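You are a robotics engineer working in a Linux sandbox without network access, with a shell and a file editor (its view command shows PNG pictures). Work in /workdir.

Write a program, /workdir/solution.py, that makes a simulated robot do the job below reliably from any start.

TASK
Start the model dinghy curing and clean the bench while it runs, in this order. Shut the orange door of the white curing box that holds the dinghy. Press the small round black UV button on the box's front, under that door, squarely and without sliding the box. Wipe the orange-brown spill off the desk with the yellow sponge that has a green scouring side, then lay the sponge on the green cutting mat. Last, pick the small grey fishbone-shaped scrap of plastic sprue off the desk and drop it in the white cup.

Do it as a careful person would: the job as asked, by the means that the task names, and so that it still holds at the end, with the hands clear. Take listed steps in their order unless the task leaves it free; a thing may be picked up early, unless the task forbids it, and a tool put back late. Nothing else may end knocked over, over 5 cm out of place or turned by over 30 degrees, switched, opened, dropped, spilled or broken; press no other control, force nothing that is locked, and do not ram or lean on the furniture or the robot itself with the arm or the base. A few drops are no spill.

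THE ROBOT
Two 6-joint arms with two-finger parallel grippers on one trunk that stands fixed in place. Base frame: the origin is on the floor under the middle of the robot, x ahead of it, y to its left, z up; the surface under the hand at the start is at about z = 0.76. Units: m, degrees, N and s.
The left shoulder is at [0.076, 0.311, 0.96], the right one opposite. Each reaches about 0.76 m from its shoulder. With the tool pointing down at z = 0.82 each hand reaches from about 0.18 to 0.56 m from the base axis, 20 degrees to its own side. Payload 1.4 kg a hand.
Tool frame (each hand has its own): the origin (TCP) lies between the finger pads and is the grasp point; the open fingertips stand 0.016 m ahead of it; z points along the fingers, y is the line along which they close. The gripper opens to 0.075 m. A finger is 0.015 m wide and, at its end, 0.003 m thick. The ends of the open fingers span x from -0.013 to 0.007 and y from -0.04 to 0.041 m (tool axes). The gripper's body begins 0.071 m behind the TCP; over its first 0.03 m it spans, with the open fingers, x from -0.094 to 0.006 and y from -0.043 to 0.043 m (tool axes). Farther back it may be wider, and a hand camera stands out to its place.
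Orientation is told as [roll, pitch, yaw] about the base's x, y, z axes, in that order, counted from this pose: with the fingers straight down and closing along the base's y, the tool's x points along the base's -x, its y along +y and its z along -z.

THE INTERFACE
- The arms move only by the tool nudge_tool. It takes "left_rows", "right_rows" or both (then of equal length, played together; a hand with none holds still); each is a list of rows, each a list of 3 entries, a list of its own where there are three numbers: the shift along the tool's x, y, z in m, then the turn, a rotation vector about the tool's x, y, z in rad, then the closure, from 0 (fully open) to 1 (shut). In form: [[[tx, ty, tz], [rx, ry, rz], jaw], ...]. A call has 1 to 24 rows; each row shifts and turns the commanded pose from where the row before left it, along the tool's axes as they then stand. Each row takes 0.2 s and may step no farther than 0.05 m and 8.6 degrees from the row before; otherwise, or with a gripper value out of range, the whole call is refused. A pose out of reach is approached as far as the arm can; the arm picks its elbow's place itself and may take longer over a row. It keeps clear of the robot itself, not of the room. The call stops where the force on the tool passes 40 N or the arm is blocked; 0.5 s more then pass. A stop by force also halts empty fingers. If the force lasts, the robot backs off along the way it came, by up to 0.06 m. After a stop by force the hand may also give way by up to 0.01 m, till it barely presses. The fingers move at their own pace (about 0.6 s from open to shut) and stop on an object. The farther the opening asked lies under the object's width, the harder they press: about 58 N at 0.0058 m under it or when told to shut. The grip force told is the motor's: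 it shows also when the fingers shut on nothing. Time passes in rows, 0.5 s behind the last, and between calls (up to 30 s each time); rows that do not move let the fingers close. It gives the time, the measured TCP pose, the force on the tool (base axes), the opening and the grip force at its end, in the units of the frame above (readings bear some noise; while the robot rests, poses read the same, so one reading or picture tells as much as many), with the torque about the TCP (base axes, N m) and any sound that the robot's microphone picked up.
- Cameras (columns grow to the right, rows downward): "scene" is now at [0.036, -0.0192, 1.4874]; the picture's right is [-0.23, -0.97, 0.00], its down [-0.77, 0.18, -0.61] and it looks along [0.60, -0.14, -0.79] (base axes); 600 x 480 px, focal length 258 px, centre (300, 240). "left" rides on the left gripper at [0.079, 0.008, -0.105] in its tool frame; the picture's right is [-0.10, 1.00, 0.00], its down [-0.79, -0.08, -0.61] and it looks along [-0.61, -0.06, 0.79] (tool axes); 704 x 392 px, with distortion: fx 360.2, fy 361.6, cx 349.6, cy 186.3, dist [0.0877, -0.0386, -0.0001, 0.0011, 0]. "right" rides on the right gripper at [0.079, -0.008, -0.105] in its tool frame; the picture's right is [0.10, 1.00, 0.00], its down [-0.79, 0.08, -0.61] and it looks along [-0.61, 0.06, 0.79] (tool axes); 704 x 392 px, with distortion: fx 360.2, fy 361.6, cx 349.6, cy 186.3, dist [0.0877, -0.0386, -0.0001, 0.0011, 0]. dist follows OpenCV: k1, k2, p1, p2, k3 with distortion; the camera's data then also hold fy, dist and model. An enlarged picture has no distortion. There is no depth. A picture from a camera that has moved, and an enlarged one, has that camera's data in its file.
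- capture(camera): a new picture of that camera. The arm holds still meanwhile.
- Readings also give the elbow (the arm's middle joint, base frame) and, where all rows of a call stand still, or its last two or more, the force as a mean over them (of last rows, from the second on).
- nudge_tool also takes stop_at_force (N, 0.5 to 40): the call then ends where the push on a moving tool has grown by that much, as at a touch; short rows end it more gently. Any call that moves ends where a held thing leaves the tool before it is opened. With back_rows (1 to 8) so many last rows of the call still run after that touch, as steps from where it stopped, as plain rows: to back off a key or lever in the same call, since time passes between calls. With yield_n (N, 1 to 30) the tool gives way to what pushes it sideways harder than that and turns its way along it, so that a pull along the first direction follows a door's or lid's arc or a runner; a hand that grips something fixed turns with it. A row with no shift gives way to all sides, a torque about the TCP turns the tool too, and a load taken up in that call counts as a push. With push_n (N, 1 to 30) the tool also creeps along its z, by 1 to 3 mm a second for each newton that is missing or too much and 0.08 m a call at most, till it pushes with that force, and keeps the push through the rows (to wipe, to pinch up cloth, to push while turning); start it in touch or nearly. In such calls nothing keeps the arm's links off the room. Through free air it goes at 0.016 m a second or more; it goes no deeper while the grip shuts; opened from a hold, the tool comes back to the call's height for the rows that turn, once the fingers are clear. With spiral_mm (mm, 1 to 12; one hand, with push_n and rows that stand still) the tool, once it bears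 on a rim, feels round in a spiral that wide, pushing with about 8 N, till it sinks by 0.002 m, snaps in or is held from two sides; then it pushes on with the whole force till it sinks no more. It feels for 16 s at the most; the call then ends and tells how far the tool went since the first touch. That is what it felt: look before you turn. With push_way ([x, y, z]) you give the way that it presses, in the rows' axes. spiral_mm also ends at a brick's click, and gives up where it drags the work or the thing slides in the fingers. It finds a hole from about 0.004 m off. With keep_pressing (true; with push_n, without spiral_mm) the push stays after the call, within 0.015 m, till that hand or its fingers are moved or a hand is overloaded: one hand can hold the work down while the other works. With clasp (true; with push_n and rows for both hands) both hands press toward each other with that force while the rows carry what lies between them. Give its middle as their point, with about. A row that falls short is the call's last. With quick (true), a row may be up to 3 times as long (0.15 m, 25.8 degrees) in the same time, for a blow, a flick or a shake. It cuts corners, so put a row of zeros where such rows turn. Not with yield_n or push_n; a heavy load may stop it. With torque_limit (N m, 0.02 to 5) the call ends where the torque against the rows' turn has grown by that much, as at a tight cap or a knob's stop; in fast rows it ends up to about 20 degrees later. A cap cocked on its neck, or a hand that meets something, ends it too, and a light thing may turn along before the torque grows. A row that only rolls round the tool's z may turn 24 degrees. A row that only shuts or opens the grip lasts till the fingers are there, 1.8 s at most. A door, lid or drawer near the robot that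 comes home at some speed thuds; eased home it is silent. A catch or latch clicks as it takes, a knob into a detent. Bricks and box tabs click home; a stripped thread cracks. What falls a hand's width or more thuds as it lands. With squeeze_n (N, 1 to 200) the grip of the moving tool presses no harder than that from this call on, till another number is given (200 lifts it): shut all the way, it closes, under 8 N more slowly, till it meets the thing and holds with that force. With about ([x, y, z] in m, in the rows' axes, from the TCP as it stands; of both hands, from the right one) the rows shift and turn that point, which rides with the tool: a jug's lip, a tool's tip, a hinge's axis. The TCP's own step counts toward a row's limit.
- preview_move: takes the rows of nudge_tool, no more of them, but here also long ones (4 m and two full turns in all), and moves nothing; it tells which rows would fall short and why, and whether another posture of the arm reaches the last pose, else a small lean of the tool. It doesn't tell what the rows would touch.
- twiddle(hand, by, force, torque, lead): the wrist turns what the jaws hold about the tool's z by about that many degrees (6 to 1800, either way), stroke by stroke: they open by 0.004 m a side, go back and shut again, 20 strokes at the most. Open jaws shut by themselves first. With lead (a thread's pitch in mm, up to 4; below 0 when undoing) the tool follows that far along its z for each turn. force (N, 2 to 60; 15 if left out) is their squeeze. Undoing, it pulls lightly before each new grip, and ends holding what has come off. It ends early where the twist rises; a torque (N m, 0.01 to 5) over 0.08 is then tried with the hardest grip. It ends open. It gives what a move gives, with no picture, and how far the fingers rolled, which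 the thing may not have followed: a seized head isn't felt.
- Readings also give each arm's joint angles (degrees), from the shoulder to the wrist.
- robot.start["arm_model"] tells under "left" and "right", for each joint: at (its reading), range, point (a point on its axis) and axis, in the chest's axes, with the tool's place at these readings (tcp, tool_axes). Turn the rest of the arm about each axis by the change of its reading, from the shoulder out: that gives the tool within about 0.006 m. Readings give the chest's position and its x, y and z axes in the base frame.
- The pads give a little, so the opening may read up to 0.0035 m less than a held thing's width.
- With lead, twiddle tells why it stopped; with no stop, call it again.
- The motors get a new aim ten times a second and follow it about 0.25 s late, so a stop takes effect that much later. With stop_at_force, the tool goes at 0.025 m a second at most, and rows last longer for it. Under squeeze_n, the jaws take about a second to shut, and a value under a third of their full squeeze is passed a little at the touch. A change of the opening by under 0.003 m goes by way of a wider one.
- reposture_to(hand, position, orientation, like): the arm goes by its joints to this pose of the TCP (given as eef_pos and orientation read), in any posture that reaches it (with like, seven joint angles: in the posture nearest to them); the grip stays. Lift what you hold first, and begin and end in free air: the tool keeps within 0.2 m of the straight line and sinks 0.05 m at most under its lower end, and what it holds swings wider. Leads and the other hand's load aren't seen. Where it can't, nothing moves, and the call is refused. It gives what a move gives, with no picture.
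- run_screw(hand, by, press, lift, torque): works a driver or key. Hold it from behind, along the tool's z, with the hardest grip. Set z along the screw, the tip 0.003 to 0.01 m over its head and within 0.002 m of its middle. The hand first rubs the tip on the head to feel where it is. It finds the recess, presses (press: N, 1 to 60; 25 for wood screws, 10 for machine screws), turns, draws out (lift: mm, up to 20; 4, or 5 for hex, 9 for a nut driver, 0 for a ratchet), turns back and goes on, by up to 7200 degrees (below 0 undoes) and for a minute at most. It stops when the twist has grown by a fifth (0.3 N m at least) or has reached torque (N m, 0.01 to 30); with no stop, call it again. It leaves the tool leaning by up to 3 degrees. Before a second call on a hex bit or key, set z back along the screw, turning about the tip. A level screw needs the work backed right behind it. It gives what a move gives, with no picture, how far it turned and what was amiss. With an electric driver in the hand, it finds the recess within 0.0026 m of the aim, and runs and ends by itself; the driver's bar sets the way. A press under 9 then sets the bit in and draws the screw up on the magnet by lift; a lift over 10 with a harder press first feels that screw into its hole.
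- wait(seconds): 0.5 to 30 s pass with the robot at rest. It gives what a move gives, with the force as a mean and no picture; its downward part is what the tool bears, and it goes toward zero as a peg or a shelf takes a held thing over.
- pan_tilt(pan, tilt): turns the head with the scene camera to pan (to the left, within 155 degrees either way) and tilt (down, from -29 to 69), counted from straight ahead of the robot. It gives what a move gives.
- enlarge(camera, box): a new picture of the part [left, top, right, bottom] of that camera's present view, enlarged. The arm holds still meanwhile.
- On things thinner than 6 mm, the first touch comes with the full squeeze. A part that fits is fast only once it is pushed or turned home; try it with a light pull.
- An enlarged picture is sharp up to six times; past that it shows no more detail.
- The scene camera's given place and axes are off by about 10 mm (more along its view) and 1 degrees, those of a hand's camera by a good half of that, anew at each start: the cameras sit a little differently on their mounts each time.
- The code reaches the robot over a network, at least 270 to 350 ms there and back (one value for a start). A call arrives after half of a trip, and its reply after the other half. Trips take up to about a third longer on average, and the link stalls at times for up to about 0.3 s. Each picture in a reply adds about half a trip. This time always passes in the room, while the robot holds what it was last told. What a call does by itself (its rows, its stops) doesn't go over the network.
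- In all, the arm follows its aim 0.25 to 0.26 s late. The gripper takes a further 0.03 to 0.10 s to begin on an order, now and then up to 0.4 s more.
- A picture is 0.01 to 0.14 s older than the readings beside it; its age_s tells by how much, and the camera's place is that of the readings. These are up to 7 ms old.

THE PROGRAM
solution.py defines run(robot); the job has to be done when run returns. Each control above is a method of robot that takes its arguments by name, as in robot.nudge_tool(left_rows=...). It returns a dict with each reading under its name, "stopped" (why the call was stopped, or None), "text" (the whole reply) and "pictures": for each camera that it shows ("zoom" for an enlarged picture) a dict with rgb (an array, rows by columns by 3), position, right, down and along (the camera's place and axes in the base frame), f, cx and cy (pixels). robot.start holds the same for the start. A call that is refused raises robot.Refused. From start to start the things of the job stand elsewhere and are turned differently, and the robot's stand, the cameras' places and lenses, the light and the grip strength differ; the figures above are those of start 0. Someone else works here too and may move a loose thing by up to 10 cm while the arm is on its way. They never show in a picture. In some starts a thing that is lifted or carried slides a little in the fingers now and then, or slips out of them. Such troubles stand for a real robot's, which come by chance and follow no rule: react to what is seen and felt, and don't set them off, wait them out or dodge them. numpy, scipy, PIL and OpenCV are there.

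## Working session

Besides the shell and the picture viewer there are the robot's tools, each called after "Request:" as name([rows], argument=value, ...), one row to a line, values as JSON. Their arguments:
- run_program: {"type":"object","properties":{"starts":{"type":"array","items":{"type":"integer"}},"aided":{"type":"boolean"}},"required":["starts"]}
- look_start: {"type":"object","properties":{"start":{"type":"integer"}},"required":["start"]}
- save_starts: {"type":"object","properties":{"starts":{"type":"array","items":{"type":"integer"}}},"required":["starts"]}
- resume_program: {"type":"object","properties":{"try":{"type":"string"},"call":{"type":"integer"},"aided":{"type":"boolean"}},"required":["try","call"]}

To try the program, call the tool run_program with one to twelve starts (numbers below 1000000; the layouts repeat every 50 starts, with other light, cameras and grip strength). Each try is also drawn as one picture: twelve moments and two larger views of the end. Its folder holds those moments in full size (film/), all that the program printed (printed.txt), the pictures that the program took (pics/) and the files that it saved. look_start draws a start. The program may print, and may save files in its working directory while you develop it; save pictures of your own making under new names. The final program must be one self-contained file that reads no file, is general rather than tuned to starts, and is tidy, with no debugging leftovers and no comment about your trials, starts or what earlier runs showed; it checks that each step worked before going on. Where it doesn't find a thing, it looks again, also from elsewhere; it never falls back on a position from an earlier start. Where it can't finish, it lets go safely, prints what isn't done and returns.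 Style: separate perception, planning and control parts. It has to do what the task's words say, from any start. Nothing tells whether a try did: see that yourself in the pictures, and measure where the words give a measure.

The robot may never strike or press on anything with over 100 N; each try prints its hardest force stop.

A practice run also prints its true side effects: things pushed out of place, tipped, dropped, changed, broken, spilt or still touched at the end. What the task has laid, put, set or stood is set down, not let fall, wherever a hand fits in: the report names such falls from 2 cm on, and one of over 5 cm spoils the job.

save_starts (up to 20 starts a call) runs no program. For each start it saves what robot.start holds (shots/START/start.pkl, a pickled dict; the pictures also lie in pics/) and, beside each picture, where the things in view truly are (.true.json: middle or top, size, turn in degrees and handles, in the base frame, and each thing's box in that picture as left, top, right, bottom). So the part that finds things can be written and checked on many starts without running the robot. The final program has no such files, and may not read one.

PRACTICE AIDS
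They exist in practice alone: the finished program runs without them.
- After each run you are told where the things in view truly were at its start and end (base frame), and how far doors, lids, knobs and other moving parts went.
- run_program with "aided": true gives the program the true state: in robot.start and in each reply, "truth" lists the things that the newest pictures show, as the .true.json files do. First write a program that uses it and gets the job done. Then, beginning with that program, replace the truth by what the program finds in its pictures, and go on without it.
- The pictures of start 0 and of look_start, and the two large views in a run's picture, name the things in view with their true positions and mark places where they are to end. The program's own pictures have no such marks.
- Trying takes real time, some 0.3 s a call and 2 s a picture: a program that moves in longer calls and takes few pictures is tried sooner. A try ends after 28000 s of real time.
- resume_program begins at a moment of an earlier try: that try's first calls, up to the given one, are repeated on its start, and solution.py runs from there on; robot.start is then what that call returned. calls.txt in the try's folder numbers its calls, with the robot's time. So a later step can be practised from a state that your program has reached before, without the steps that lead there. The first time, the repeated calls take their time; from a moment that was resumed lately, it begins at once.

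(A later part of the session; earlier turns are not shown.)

View /workdir/dev/h.png

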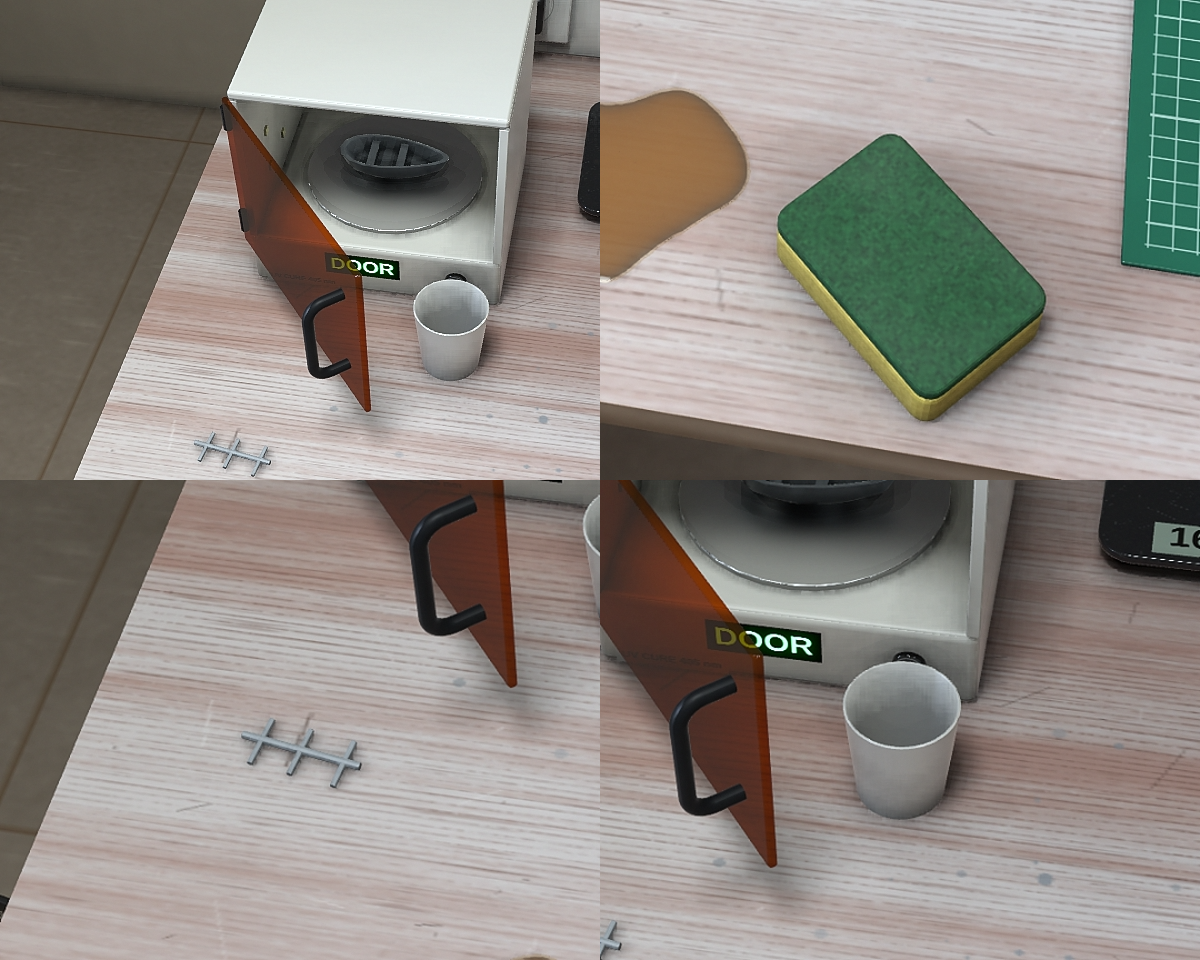

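View /workdir/runs/004_start25/film.png

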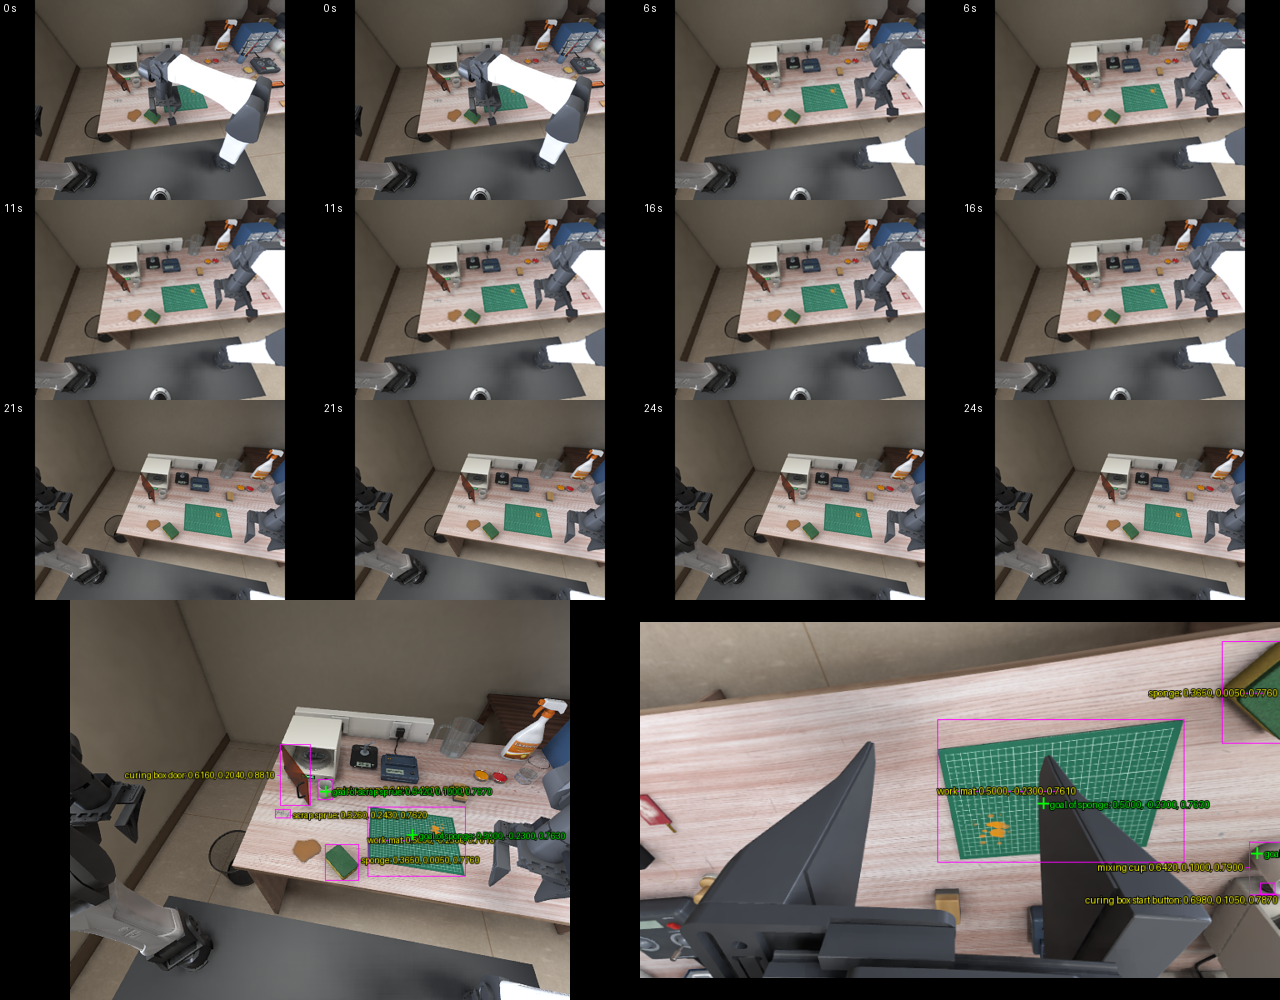

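```bash
cd /workdir; cat > dev/kin0.py <<'E'
import pickle,numpy as np
from scipy.spatial.transform import Rotation as Rot
np.set_printoptions(precision=4,suppress=True)
for s in (0,1,7,23):
  d=pickle.load(open(f'shots/{s}/start.pkl','rb'))
  for h in ('left','right'):
    m=d['arm_model'][h]
    def chain(q):
        R=np.eye(3);t=np.zeros(3);P=[];A=[]
        for i in range(7):
            a=np.array(m['axis'][i]);p=np.array(m['point'][i])
            P.append(R@p+t);A.append(R@a)
            Ri=Rot.from_rotvec(a*np.radians(q[i]-m['at'][i])).as_matrix()
            t=t+R@(p-Ri@p);R=R@Ri
        return np.array(P),np.array(A),R@np.array(m['tcp'])+t,R@np.array(m['tool_axes']).T
    P,A,p,R=chain([0,0,0,90,90,90,0])
    print(s,h,P.ravel(),p)
    if s==0: print(A,R)
E
python3 dev/kin0.py; python3 - <<'E'
import json,numpy as np,cv2,pickle
c=json.load(open('/workdir/runs/004_start25/pics/023_zoom.json'))
def ray(c,u,v):
    return np.array(c['along'])+(u-c['cx'])/c['f']*np.array(c['right'])+(v-c['cy'])/c['f']*np.array(c['down'])
def at(c,u,v,ax,val):
    r=ray(c,u,v);p=np.array(c['position']);return p+r*(val-p[ax])/r[ax]
print('box top corners',at(c,229,93,2,.95),at(c,510,123,2,.95),'bottom right',at(c,499,303,2,.76))
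print('door top tip',at(c,360,277,2,.95),'bot',at(c,368,411,0,at(c,360,277,2,.95)[0]))
print('cup rim',at(c,413,306,2,.82),at(c,489,306,2,.82),'foot',at(c,422,355,2,.76),at(c,475,355,2,.76))
print('btn',at(c,456,279,2,.787))
# spill positions
for s in range(0,40,3):
    d=pickle.load(open(f'/workdir/shots/{s}/start.pkl','rb'));p=d['pictures']['scene']
    T={t['name']:t for t in json.load(open(f'/workdir/shots/{s}/pics/000_scene.true.json'))['things']}
    h=cv2.cvtColor(p['rgb'],cv2.COLOR_RGB2HSV)
    m=((h[...,0]>8)&(h[...,0]<20)&(h[...,1]>120)&(h[...,2]>80)).astype(np.uint8)
    n,l,st,ce=cv2.connectedComponentsWithStats(m)
    for i in range(1,n):
        P=at(p,*ce[i],2,.76)
        if st[i,4]>150 and 0.2<P[0]<0.5 and 0<P[1]<0.3: print(s,P.round(3),(P-T['work mat']['centre']).round(3),st[i,4])
E
```

```text
0 left [ 0.06    0.3    -0.0409  0.08    0.3    -0.      0.08    0.3    -0.
  0.08    0.3     0.264   0.325   0.3     0.324   0.3645  0.3001  0.25
  0.325   0.3     0.2147] [0.281  0.3    0.0837]
[[ 0.      0.     -1.    ]
 [-0.0001  1.      0.    ]
 [ 0.      0.      0.    ]
 [-0.0001  1.      0.    ]
 [-0.0001  1.     -0.    ]
 [ 1.      0.0001  0.0001]
 [-0.0001  0.      1.    ]] [[-1.     -0.0002  0.0001]
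 [-0.0002  1.     -0.    ]
 [-0.     -0.     -1.    ]]
0 right [ 0.06   -0.3    -0.0409  0.08   -0.3    -0.      0.08   -0.3    -0.
  0.08   -0.3     0.264   0.325  -0.3     0.324   0.3645 -0.3     0.25
  0.325  -0.3     0.2147] [ 0.281  -0.3     0.0836]
[[ 0.      0.      1.    ]
 [ 0.0001  1.      0.    ]
 [ 0.      0.      0.    ]
 [ 0.0001  1.     -0.    ]
 [ 0.0001  1.     -0.    ]
 [-1.      0.0001 -0.    ]
 [ 0.0001 -0.0001 -1.    ]] [[-1.      0.0001  0.0001]
 [-0.      1.     -0.0001]
 [-0.     -0.0001 -1.    ]]
1 left [ 0.06    0.3    -0.0409  0.08    0.3     0.      0.08    0.3     0.
  0.08    0.3     0.264   0.325   0.3     0.324   0.3645  0.3     0.25
  0.325   0.3     0.2147] [0.281  0.3    0.0837]
1 right [ 0.06   -0.3    -0.0409  0.08   -0.2999  0.      0.08   -0.2999  0.
  0.08   -0.3     0.2639  0.325  -0.3     0.324   0.3645 -0.3     0.25
  0.3251 -0.3     0.2147] [ 0.2811 -0.3001  0.0836]
7 left [ 0.06    0.3    -0.0409  0.08    0.3     0.      0.08    0.3     0.
  0.08    0.2999  0.264   0.325   0.3     0.324   0.3645  0.3     0.2499
  0.3251  0.3     0.2147] [0.281  0.3    0.0837]
7 right [ 0.06   -0.3    -0.0409  0.08   -0.2999  0.      0.08   -0.2999  0.
  0.08   -0.3     0.264   0.325  -0.3     0.324   0.3645 -0.3     0.2501
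  0.3249 -0.3     0.2147] [ 0.281  -0.3     0.0838]
23 left [ 0.06    0.3    -0.0409  0.08    0.3    -0.      0.08    0.3    -0.
  0.08    0.3     0.264   0.325   0.3     0.324   0.3645  0.3     0.2499
  0.325   0.3001  0.2147] [0.2811 0.3001 0.0837]
23 right [ 0.06   -0.3    -0.0409  0.08   -0.3     0.      0.08   -0.3     0.
  0.08   -0.3     0.264   0.325  -0.3     0.324   0.3645 -0.3     0.25
  0.325  -0.3     0.2147] [ 0.281  -0.2999  0.0836]
box top corners [0.6812928  0.26503642 0.95      ] [0.68348928 0.06942623 0.95      ] bottom right [0.69126454 0.06871187 0.76      ]
door top tip [0.52680371 0.14009693 0.95      ] bot [0.52680371 0.14018766 0.8150958 ]
cup rim [0.62344864 0.12610363 0.82      ] [0.63312363 0.07108688 0.82      ] foot [0.62732121 0.12016118 0.76      ] [0.63443805 0.07969135 0.76      ]
btn [0.68621485 0.10341631 0.787     ]
0 [0.389 0.095 0.76 ] [-0.111  0.375 -0.001] 498
3 [0.35  0.137 0.76 ] [-0.1    0.367 -0.001] 548
6 [0.345 0.127 0.76 ] [-0.105  0.357 -0.001] 524
9 [0.328 0.131 0.76 ] [-0.122  0.361 -0.001] 460
12 [0.289 0.128 0.76 ] [-0.111  0.358 -0.001] 674
15 [0.346 0.162 0.76 ] [-0.104  0.342 -0.001] 441
18 [0.333 0.175 0.76 ] [-0.117  0.355 -0.001] 665
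21 [0.384 0.124 0.76 ] [-0.116  0.354 -0.001] 664
24 [0.408 0.18  0.76 ] [-0.092  0.36  -0.001] 358
27 [0.33  0.073 0.76 ] [-0.12   0.353 -0.001] 418
30 [0.3   0.135 0.76 ] [-0.1    0.365 -0.001] 426
33 [0.395 0.175 0.76 ] [-0.105  0.355 -0.001] 431
36 [0.382 0.129 0.76 ] [-0.118  0.359 -0.001] 391
39 [0.336 0.091 0.76 ] [-0.114  0.371 -0.001] 554
```

```bash
cd /workdir; cat > dev/base1.py <<'E'
import numpy as np, cv2, pickle, json, time
from scipy.spatial.transform import Rotation as Rot
np.set_printoptions(precision=4,suppress=True,linewidth=200)
R0=np.array([[-1.,0,0],[0,1,0],[0,0,-1]])
def rpy2R(o): return Rot.from_euler('xyz',o,degrees=True).as_matrix()@R0
def R2rpy(R): return Rot.from_matrix(R@R0.T).as_euler('xyz',degrees=True)
def ori(yaw=0,pitch=0,roll=0):
    "heading, forward tilt (90 = level), turn about own z"
    return Rot.from_euler('ZYZ',[yaw,-pitch,roll],degrees=True).as_matrix()@R0
def pose(r,h): return np.array(r[h+'_eef_pos']), rpy2R(r[h+'_orientation'])
SIDE={'left':1,'right':-1}
L1,L2,A2,L3,L4,OFF=0.264,np.hypot(.245,.06),np.arctan2(.06,.245),0.074,0.1663,0.044
def ik(h,p,R):
    W=p-L4*R[:,2]-OFF*R[:,0]-[0.06,0.3*SIDE[h],0.96]
    az=np.arctan2(W[1],W[0])
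    M=Rot.from_euler('z',-az).as_matrix()@R@R0.T
    th,ph,ps=Rot.from_matrix(M).as_euler('YXZ')
    x=np.hypot(W[0],W[1])-0.02+L3*np.sin(th); z=W[2]+L3*np.cos(th)
    d=np.hypot(x,z); c=(L1**2+d*d-L2**2)/(2*L1*d)
    if abs(c)>1: return None
    q2=np.arctan2(x,z)-np.arccos(c)
    fa=np.arctan2(z-L1*np.cos(q2),x-L1*np.sin(q2))
    q4=A2-fa-q2+np.pi/2
    return np.degrees([az,q2,q4,th-q2-q4+np.pi,ph,ps])
LO=np.array([-140,-88,2,-88,-88,-118]);HI=np.array([140,118,175,88,88,118])
def margin(q): return -99 if q is None else min((q-LO).min(),(HI-q).min())
def rows_to(p,R,p1,R1,jaw,step=0.04,ang=7.5):
    rv=Rot.from_matrix(R.T@R1).as_rotvec()
    n=int(max(1,np.ceil(np.linalg.norm(p1-p)/step),np.ceil(np.degrees(np.linalg.norm(rv))/ang)))
    rows=[];Rk=R
    for k in range(n):
        rows.append([list(map(float,Rk.T@(p1-p)/n)),list(map(float,rv/n)),float(jaw)])
        Rk=Rk@Rot.from_rotvec(rv/n).as_matrix()
    return rows
def proj(c,P):
    d=np.asarray(P)-c['position']; z=d@c['along']
    return c['cx']+c['f']*(d@c['right'])/z, c['cy']+c['f']*(d@c['down'])/z
class X:
    def __init__(s,robot):
        s.robot=robot; s.r=robot.start; s.jaw={'left':0,'right':0}; s.log=[]; s.T={}; s.tr(s.r); s.n=0
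    def tr(s,r):
        for t in r.get('truth',[]) or []:
            if 'centre' in t: s.T[t['name']]=t
    def pose(s,h): return pose(s.r,h)
    def show(s,h,tag=''):
        r=s.r
        extra=[l for l in r['text'].split('\n') if not l.startswith(('left_','right_','chest','head','time_s')) and 'joints allow' not in l]
        print(tag,h[0],'t',r['time_s'],r[h+'_eef_pos'],r[h+'_orientation'],'F',r[h+'_force'],'gap',r[h+'_finger_gap'],r[h+'_grasp_force'],r['stopped'] or '',extra or '')
    def rows(s,h,rows,tag='',**k):
        for i in range(0,len(rows),24):
            s.r=s.robot.nudge_tool(**{h+'_rows':rows[i:i+24]},**k)
        s.show(h,tag); return s.r
    def go(s,h,p=None,R=None,jaw=None,step=0.04,ang=7.5,tag='',fix=0,**k):
        if jaw is not None: s.jaw[h]=jaw
        p0,R_=s.pose(h); p=p0 if p is None else np.array(p,float); R=R_ if R is None else R
        if margin(ik(h,p,R))<1: print('  !! ik',ik(h,p,R))
        s.rows(h,rows_to(p0,R_,p,R,s.jaw[h],step,ang),tag+str(p),**k)
        for i in range(fix): s.rows(h,rows_to(*s.pose(h),p,R,s.jaw[h],step,ang),'   fix',**k)
        return s.r
    def by(s,h,d,**k): return s.go(h,s.pose(h)[0]+d,**k)
    def cap(s,cam,tag=''):
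        r=s.robot.capture(camera=cam); s.tr(r); c=r['pictures'][cam]
        s.log.append(dict(tag=tag,cam=cam,pic=c,r={k:v for k,v in s.r.items() if k not in('pictures','truth','arm_model')},truth=r.get('truth')))
        if cam=='scene': s.sc=c
        return c
    def zoom(s,P,w,tag='',cam='scene',c=None):
        u,v=proj(c or s.sc,P); H,Wd=(480,600) if cam=='scene' else (392,704); hh=w*H/Wd
        u=np.clip(u,w,Wd-w); v=np.clip(v,hh,H-hh)
        r=s.robot.enlarge(camera=cam,box=[int(u-w),int(v-hh),int(u+w),int(v+hh)]); s.tr(r); c=r['pictures']['zoom']
        s.log.append(dict(tag=tag,cam='zoom'+cam,pic=c,r={k:v for k,v in s.r.items() if k not in('pictures','truth','arm_model')},truth=r.get('truth')))
        return c
    def save(s): pickle.dump(s.log,open('log.pkl','wb'))
E
cat > dev/e2.py <<'E'
def run(robot):
    x=X(robot); print(ik('left',*x.pose('left')),x.r['left_joint angles'],ik('right',*x.pose('right')),x.r['right_joint angles'])
    x.go('left',[0.2,0.5,1.0],ori(30))
    x.r=robot.pan_tilt(pan=-10,tilt=52); x.cap('scene')
    M=np.array(x.T['work mat']['centre'])
    # pose errors over the mat
    for p,R in [([-0.05,0,0.25],ori(0)),([0,0,0.16],ori(0)),([0,0,0.16],ori(0,0,60)),([0,0,0.16],ori(0,0,-60)),([0,0,0.16],ori(0,-20)),([0.0,0,0.16],ori(0,25)),([0,0,0.08],ori(0,0)),([0,0,0.03],ori(0,0))]:
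        x.go('right',M+p,R); x.cap('right','mat'); x.zoom(x.pose('right')[0]+[0,0,0.05],75,'matz')
    x.go('right',M+[0,0,0.2],ori(0,30))
    for R,j in [(ori(20,90,0),0),(ori(20,90,90),1),(ori(20,90,-90),1),(ori(20,70,-90),0)]:
        x.go('right',M+[0.12,0.1,0.25],R,jaw=j); x.cap('right','geo'); p,R=x.pose('right'); x.zoom(p-0.1*R[:,2],120,'geoz')
    x.save()
E
cat dev/base1.py dev/e2.py > solution.py
```

```text
(no output)
```

Request:
run_program(starts=[3], aided=true)

```text
start 3: the program ran to its end; ended at 46 s after 40 calls; force stops 0; side effects: sponge was laid on the spill, not wiped over it; picture: runs/005_start3/film.png
truly, at the start (base frame, m): curing box door middle [0.566, 0.204, 0.881], turned to 50.0 degrees (shut 0.0, open 110.0); curing box start button middle [0.648, 0.105, 0.787], slid to -0.0 (shut 0.0, open 0.002); sponge middle [0.292, 0.013, 0.776]; work mat top [0.45, -0.23, 0.763], turned -90.0 degrees; scrap sprue middle [0.452, 0.167, 0.762], turned 32.0 degrees; mixing cup middle [0.511, 0.001, 0.79], turned -102.0 degrees; work mat middle [0.45, -0.23, 0.761], turned -90.0 degrees
truly, at the end (base frame, m): curing box door middle [0.566, 0.204, 0.881], turned to 50.0 degrees (shut 0.0, open 110.0); curing box start button middle [0.648, 0.105, 0.787], slid to -0.0 (shut 0.0, open 0.002); sponge middle [0.292, 0.013, 0.776]; work mat top [0.45, -0.23, 0.763], turned -90.0 degrees; scrap sprue middle [0.452, 0.167, 0.762], turned 32.0 degrees; mixing cup middle [0.511, 0.001, 0.79], turned -102.0 degrees; work mat middle [0.45, -0.23, 0.761], turned -90.0 degrees; charger start button middle [0.734, -0.238, 0.796], slid to -0.0 (shut 0.0, open 0.002); parts scale tare button middle [0.772, -0.079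, 0.779], slid to -0.0 (shut 0.0, open 0.002); battery charger middle [0.77, -0.19, 0.783], turned -90.0 degrees; resin crane middle [0.848, -0.049, 0.813], turned -90.0 degrees; parts scale middle [0.83, -0.04, 0.769], turned -90.0 degrees; sanding block middle [0.68, -0.42, 0.773], turned -5.0 degrees; resin dinghy middle [0.74, 0.17, 0.823], turned -90.0 degrees; curing box middle [0.74, 0.17, 0.855], turned -90.0 degrees; battery charger cord middle [0.904, -0.197, 0.767]
truly, parts that move: curing box door turns from 0 (shut) to 110 (open) degrees: 50 at the start, 50 to 50 on the way, 50 at the end; curing box start button slides from 0 (shut) to 2 (open) mm: -0 at the start, -0 to -0 on the way, -0 at the end; charger start button slides from 0 (shut) to 2 (open) mm: -0 at the start, -0 to -0 on the way, -0 at the end; parts scale tare button slides from 0 (shut) to 2 (open) mm: -0 at the start, -0 to -0 on the way, -0 at the end
[ 39.8295   4.5266  93.3843  81.6416   0.5383 -39.7316] [-39.9, 4.5, 0.0, 93.4, 81.6, 90.5, -39.7] [ 44.4599  18.2951  75.9071  85.6618   0.4261 -44.2611] [44.4, 18.3, 0.0, 76.0, 85.6, 89.6, 44.2]
[0.2 0.5 1. ] l t 1.5 [0.2008, 0.5011, 0.9994] [-0.1, 0.4, 29.4] F [3.1, 3.1, 0.6] gap 0.0749 0.0  
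  !! ik [ 10.3311  28.2691  62.0144  89.7164   0.     -10.3311]
[ 0.4   -0.23   1.011] r t 5.5 [0.378, -0.202, 1.0132] [0.2, -0.5, -0.3] F [-4.3, -1.5, -2.2] gap 0.0749 0.1  ['right hand out of reach, approached as far as the arm can: row 6 (row 6: joint 4 at its end (1 is at the shoulder); short by 0.037 m and 0.0 degrees)']
[ 0.45  -0.23   0.921] r t 8.0 [0.4465, -0.2287, 0.9201] [-0.1, 0.4, 0.2] F [-5.5, -0.6, 1.1] gap 0.0749 0.1  
[ 0.45  -0.23   0.921] r t 11.3 [0.4524, -0.2314, 0.913] [0.5, 0.4, 59.5] F [2.4, 0.6, -0.3] gap 0.0749 0.0  
[ 0.45  -0.23   0.921] r t 16.4 [0.4482, -0.2264, 0.9223] [0.2, 0.0, -58.9] F [7.1, 0.6, 0.9] gap 0.0749 0.1  
  !! ik None
[ 0.45  -0.23   0.921] r t 19.1 [0.4473, -0.2319, 0.9264] [-2.1, 8.5, -30.7] F [-10.2, -1.4, -1.8] gap 0.0749 0.1  ['right hand out of reach, approached as far as the arm can: row 5 (row 5: joint 4 at its end (1 is at the shoulder); short by 0.002 m and 4.0 degrees)']
[ 0.45  -0.23   0.921] r t 22.2 [0.4514, -0.2281, 0.9155] [0.8, -23.8, -0.3] F [5.9, 0.2, 0.3] gap 0.0749 0.0  
[ 0.45  -0.23   0.841] r t 24.7 [0.4488, -0.2298, 0.8467] [-0.6, -1.3, 0.0] F [-2.0, 0.3, -1.0] gap 0.0749 0.0  
[ 0.45  -0.23   0.791] r t 26.9 [0.4542, -0.2292, 0.7929] [0.0, -0.2, 0.3] F [0.3, 1.1, 2.5] gap 0.0749 0.1  
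[ 0.45  -0.23   0.961] r t 29.6 [0.4499, -0.2334, 0.9524] [0.6, -28.8, -0.4] F [2.8, 0.4, -0.2] gap 0.0749 0.2  
[ 0.57  -0.13   1.011] r t 32.2 [0.5688, -0.1303, 1.0193] [-178.9, -89.5, -161.6] F [0.0, -0.5, 2.2] gap 0.0749 0.1  
[ 0.57  -0.13   1.011] r t 36.3 [0.5707, -0.129, 1.0121] [-90.1, -0.1, 110.6] F [0.0, -0.1, 3.3] gap 0.0 39.9  
[ 0.57  -0.13   1.011] r t 42.8 [0.5708, -0.1279, 1.0109] [90.0, -0.7, -70.0] F [0.1, 0.5, 2.8] gap 0.0 39.9  
[ 0.57  -0.13   1.011] r t 45.1 [0.5683, -0.1289, 0.9983] [68.9, 1.1, -69.7] F [0.1, 0.7, -3.4] gap 0.0748 0.1
```

```bash
cd /workdir; ls runs/005_start3; cat > dev/sheet.py <<'E'
import cv2,numpy as np
def sheet(ims,cols,path='/workdir/dev/h.png',scale=1.0,labels=None):
    H=max(i.shape[0] for i in ims);W=max(i.shape[1] for i in ims)
    rows=(len(ims)+cols-1)//cols
    M=np.zeros((rows*H,cols*W,3),np.uint8)
    for k,i in enumerate(ims):
        if i.ndim==2: i=np.dstack([i]*3)
        i=np.ascontiguousarray(i).copy()
        if labels: cv2.putText(i,str(labels[k]),(5,22),0,0.7,(255,255,0),2)
        M[k//cols*H:k//cols*H+i.shape[0],k%cols*W:k%cols*W+i.shape[1]]=i
    if scale!=1: M=cv2.resize(M,None,fx=scale,fy=scale,interpolation=cv2.INTER_AREA)
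    cv2.imwrite(path,M[...,::-1])
E
cat > dev/a2.py <<'E'
exec(open('dev/base1.py').read())
import sys; sys.path.insert(0,'dev')
from sheet import sheet
L=pickle.load(open('runs/005_start3/log.pkl','rb'))
ims=[]
for e in L:
    if e['tag']=='geoz' or (e['tag']=='matz' and e is L[2]) or e is L[16]:
        im=e['pic']['rgb'].copy(); p,R=pose(e['r'],'right')
        for q,col in [([0,0,.016],(255,0,0)),([-.044,0,-.071],(0,255,0)),([-.044,0,-L4],(0,0,255)),([.079,-.008,-.105],(255,255,0)),([0,.04,.016],(255,0,255)),([0,-.04,.016],(255,0,255))]:
            cv2.circle(im,tuple(int(v) for v in proj(e['pic'],p+R@q)),3,col,-1)
        ims.append(im)
sheet(ims,3)
sheet([e['pic']['rgb'] for e in L if e['tag'] in('mat','geo')],3,'dev/h2.png',0.75)
E
python3 dev/a2.py
```

```text
calls.txt
film
film.png
log.pkl
pics
printed.txt
solution.py
```

View /workdir/dev/h.png

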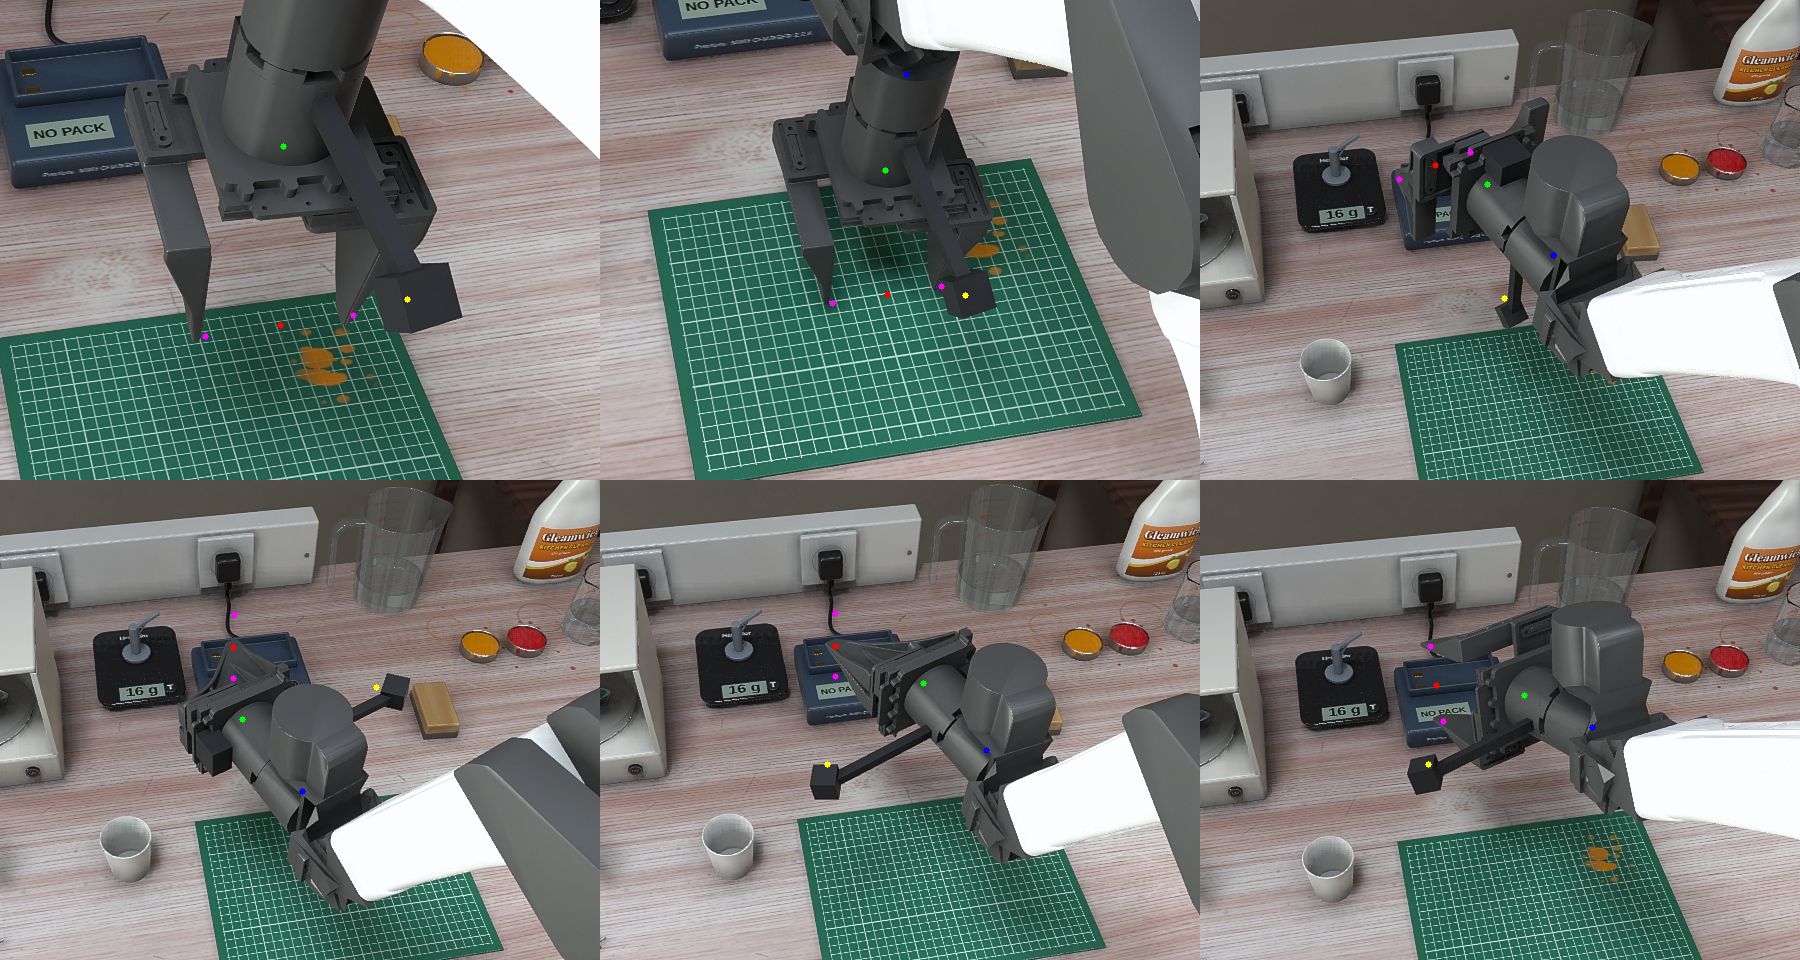

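View /workdir/dev/h2.png

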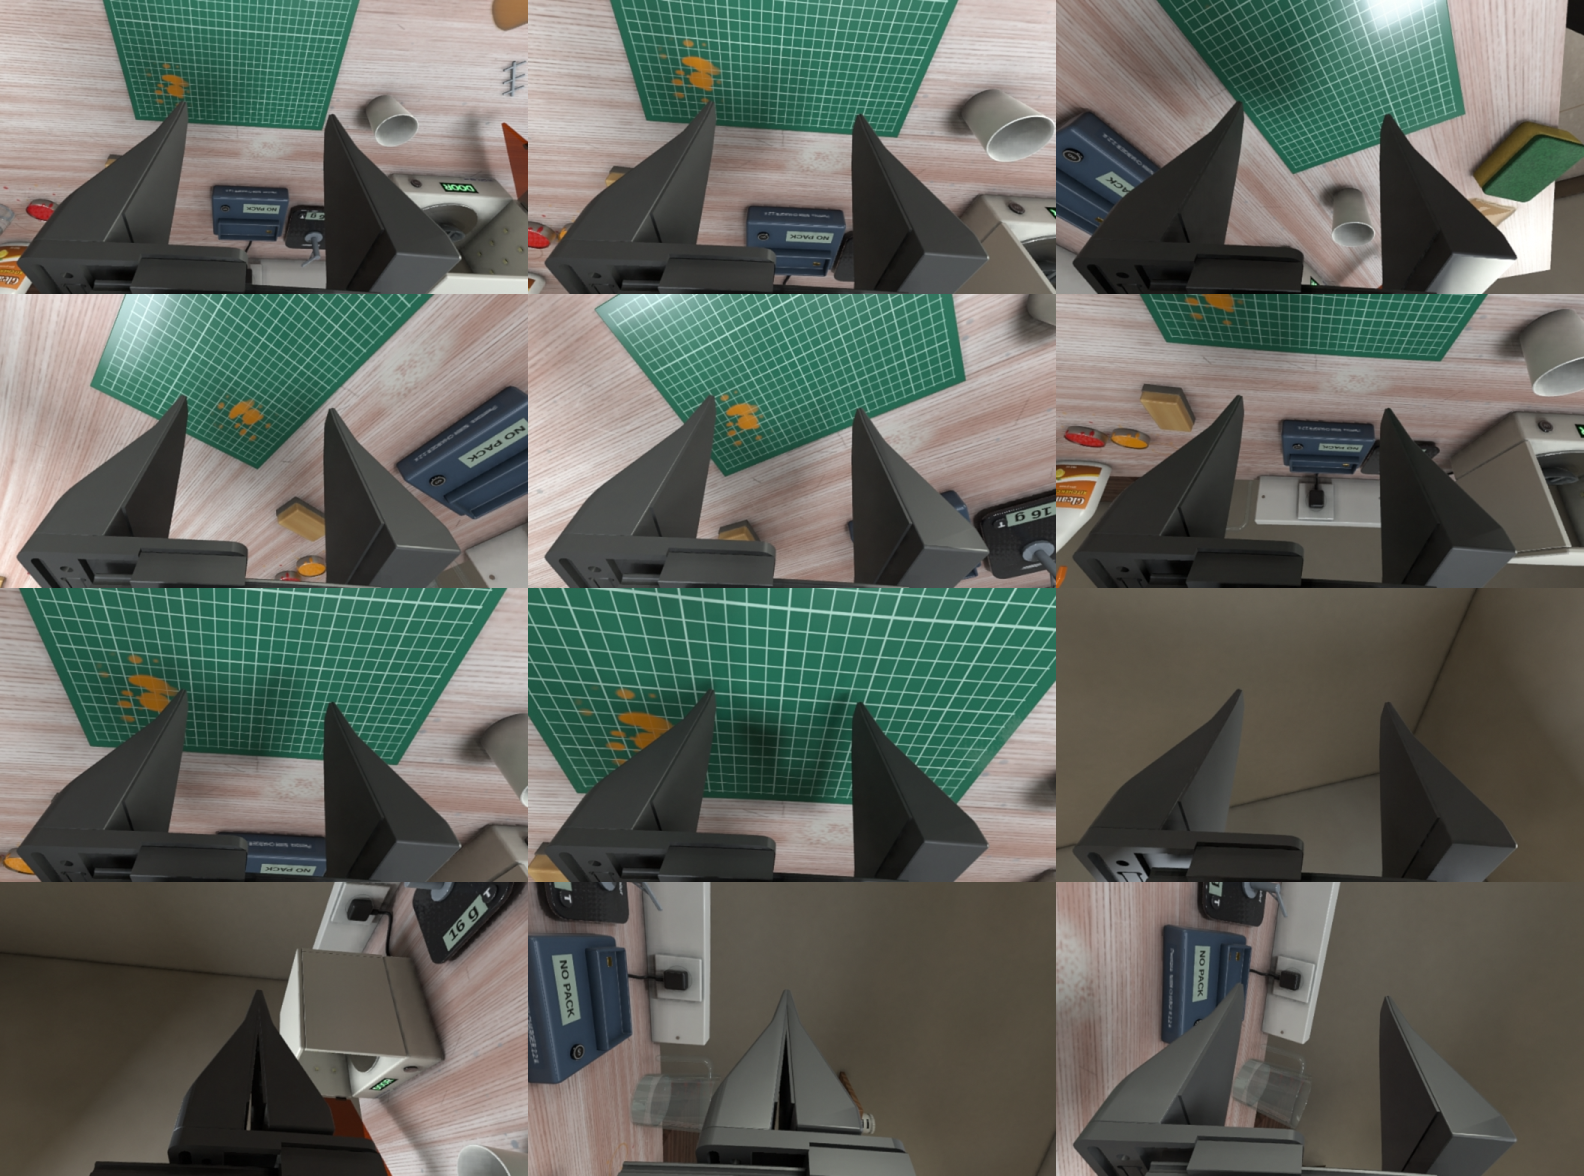

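```bash
cd /workdir; cat > dev/matfit.py <<'E'
import numpy as np,cv2
from scipy.optimize import least_squares
from scipy.ndimage import map_coordinates
from scipy.spatial.transform import Rotation as Rot
def camR(c): return np.array([c['right'],c['down'],c['along']]).T
def projd(c,P,R=None,t=None):
    R=camR(c) if R is None else R; t=c['position'] if t is None else t
    d=(P-t)@R; x=d[...,0]/d[...,2]; y=d[...,1]/d[...,2]
    if 'dist' in c:
        k1,k2,p1,p2,k3=c['dist']; r2=x*x+y*y; k=1+k1*r2+k2*r2*r2
        x,y=x*k+2*p1*x*y+p2*(r2+2*x*x),y*k+p1*(r2+2*y*y)+2*p2*x*y
    return np.stack([c['cx']+c['f']*x,c['cy']+c.get('fy',c['f'])*y],-1)
def ortho(c,x0,x1,y0,y1,z,res,R=None,t=None,img=None):
    xs=np.arange(x1,x0,-res);ys=np.arange(y1,y0,-res)
    P=np.stack(np.broadcast_arrays(xs[:,None],ys[None,:],z),-1)
    uv=projd(c,P,R,t).astype(np.float32)-0.5*0
    return cv2.remap(c['rgb'] if img is None else img,uv[...,0],uv[...,1],cv2.INTER_LINEAR)
E
cat > dev/a3.py <<'E'
exec(open('dev/base1.py').read())
import sys; sys.path.insert(0,'dev')
from sheet import sheet
from matfit import *
L=pickle.load(open('runs/005_start3/log.pkl','rb'))
M=np.array([0.45,-0.23,0.763])
ims=[]
for e in L:
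    if e['tag']=='mat' or e is L[16]:
        im=ortho(e['pic'],M[0]-.15,M[0]+.15,M[1]-.19,M[1]+.19,M[2],0.001)
        cv2.rectangle(im,(40,40),(340,260),(255,0,0),1); ims.append(im)
sheet(ims,3)
E
python3 dev/a3.py
```

```text
(no output)
```

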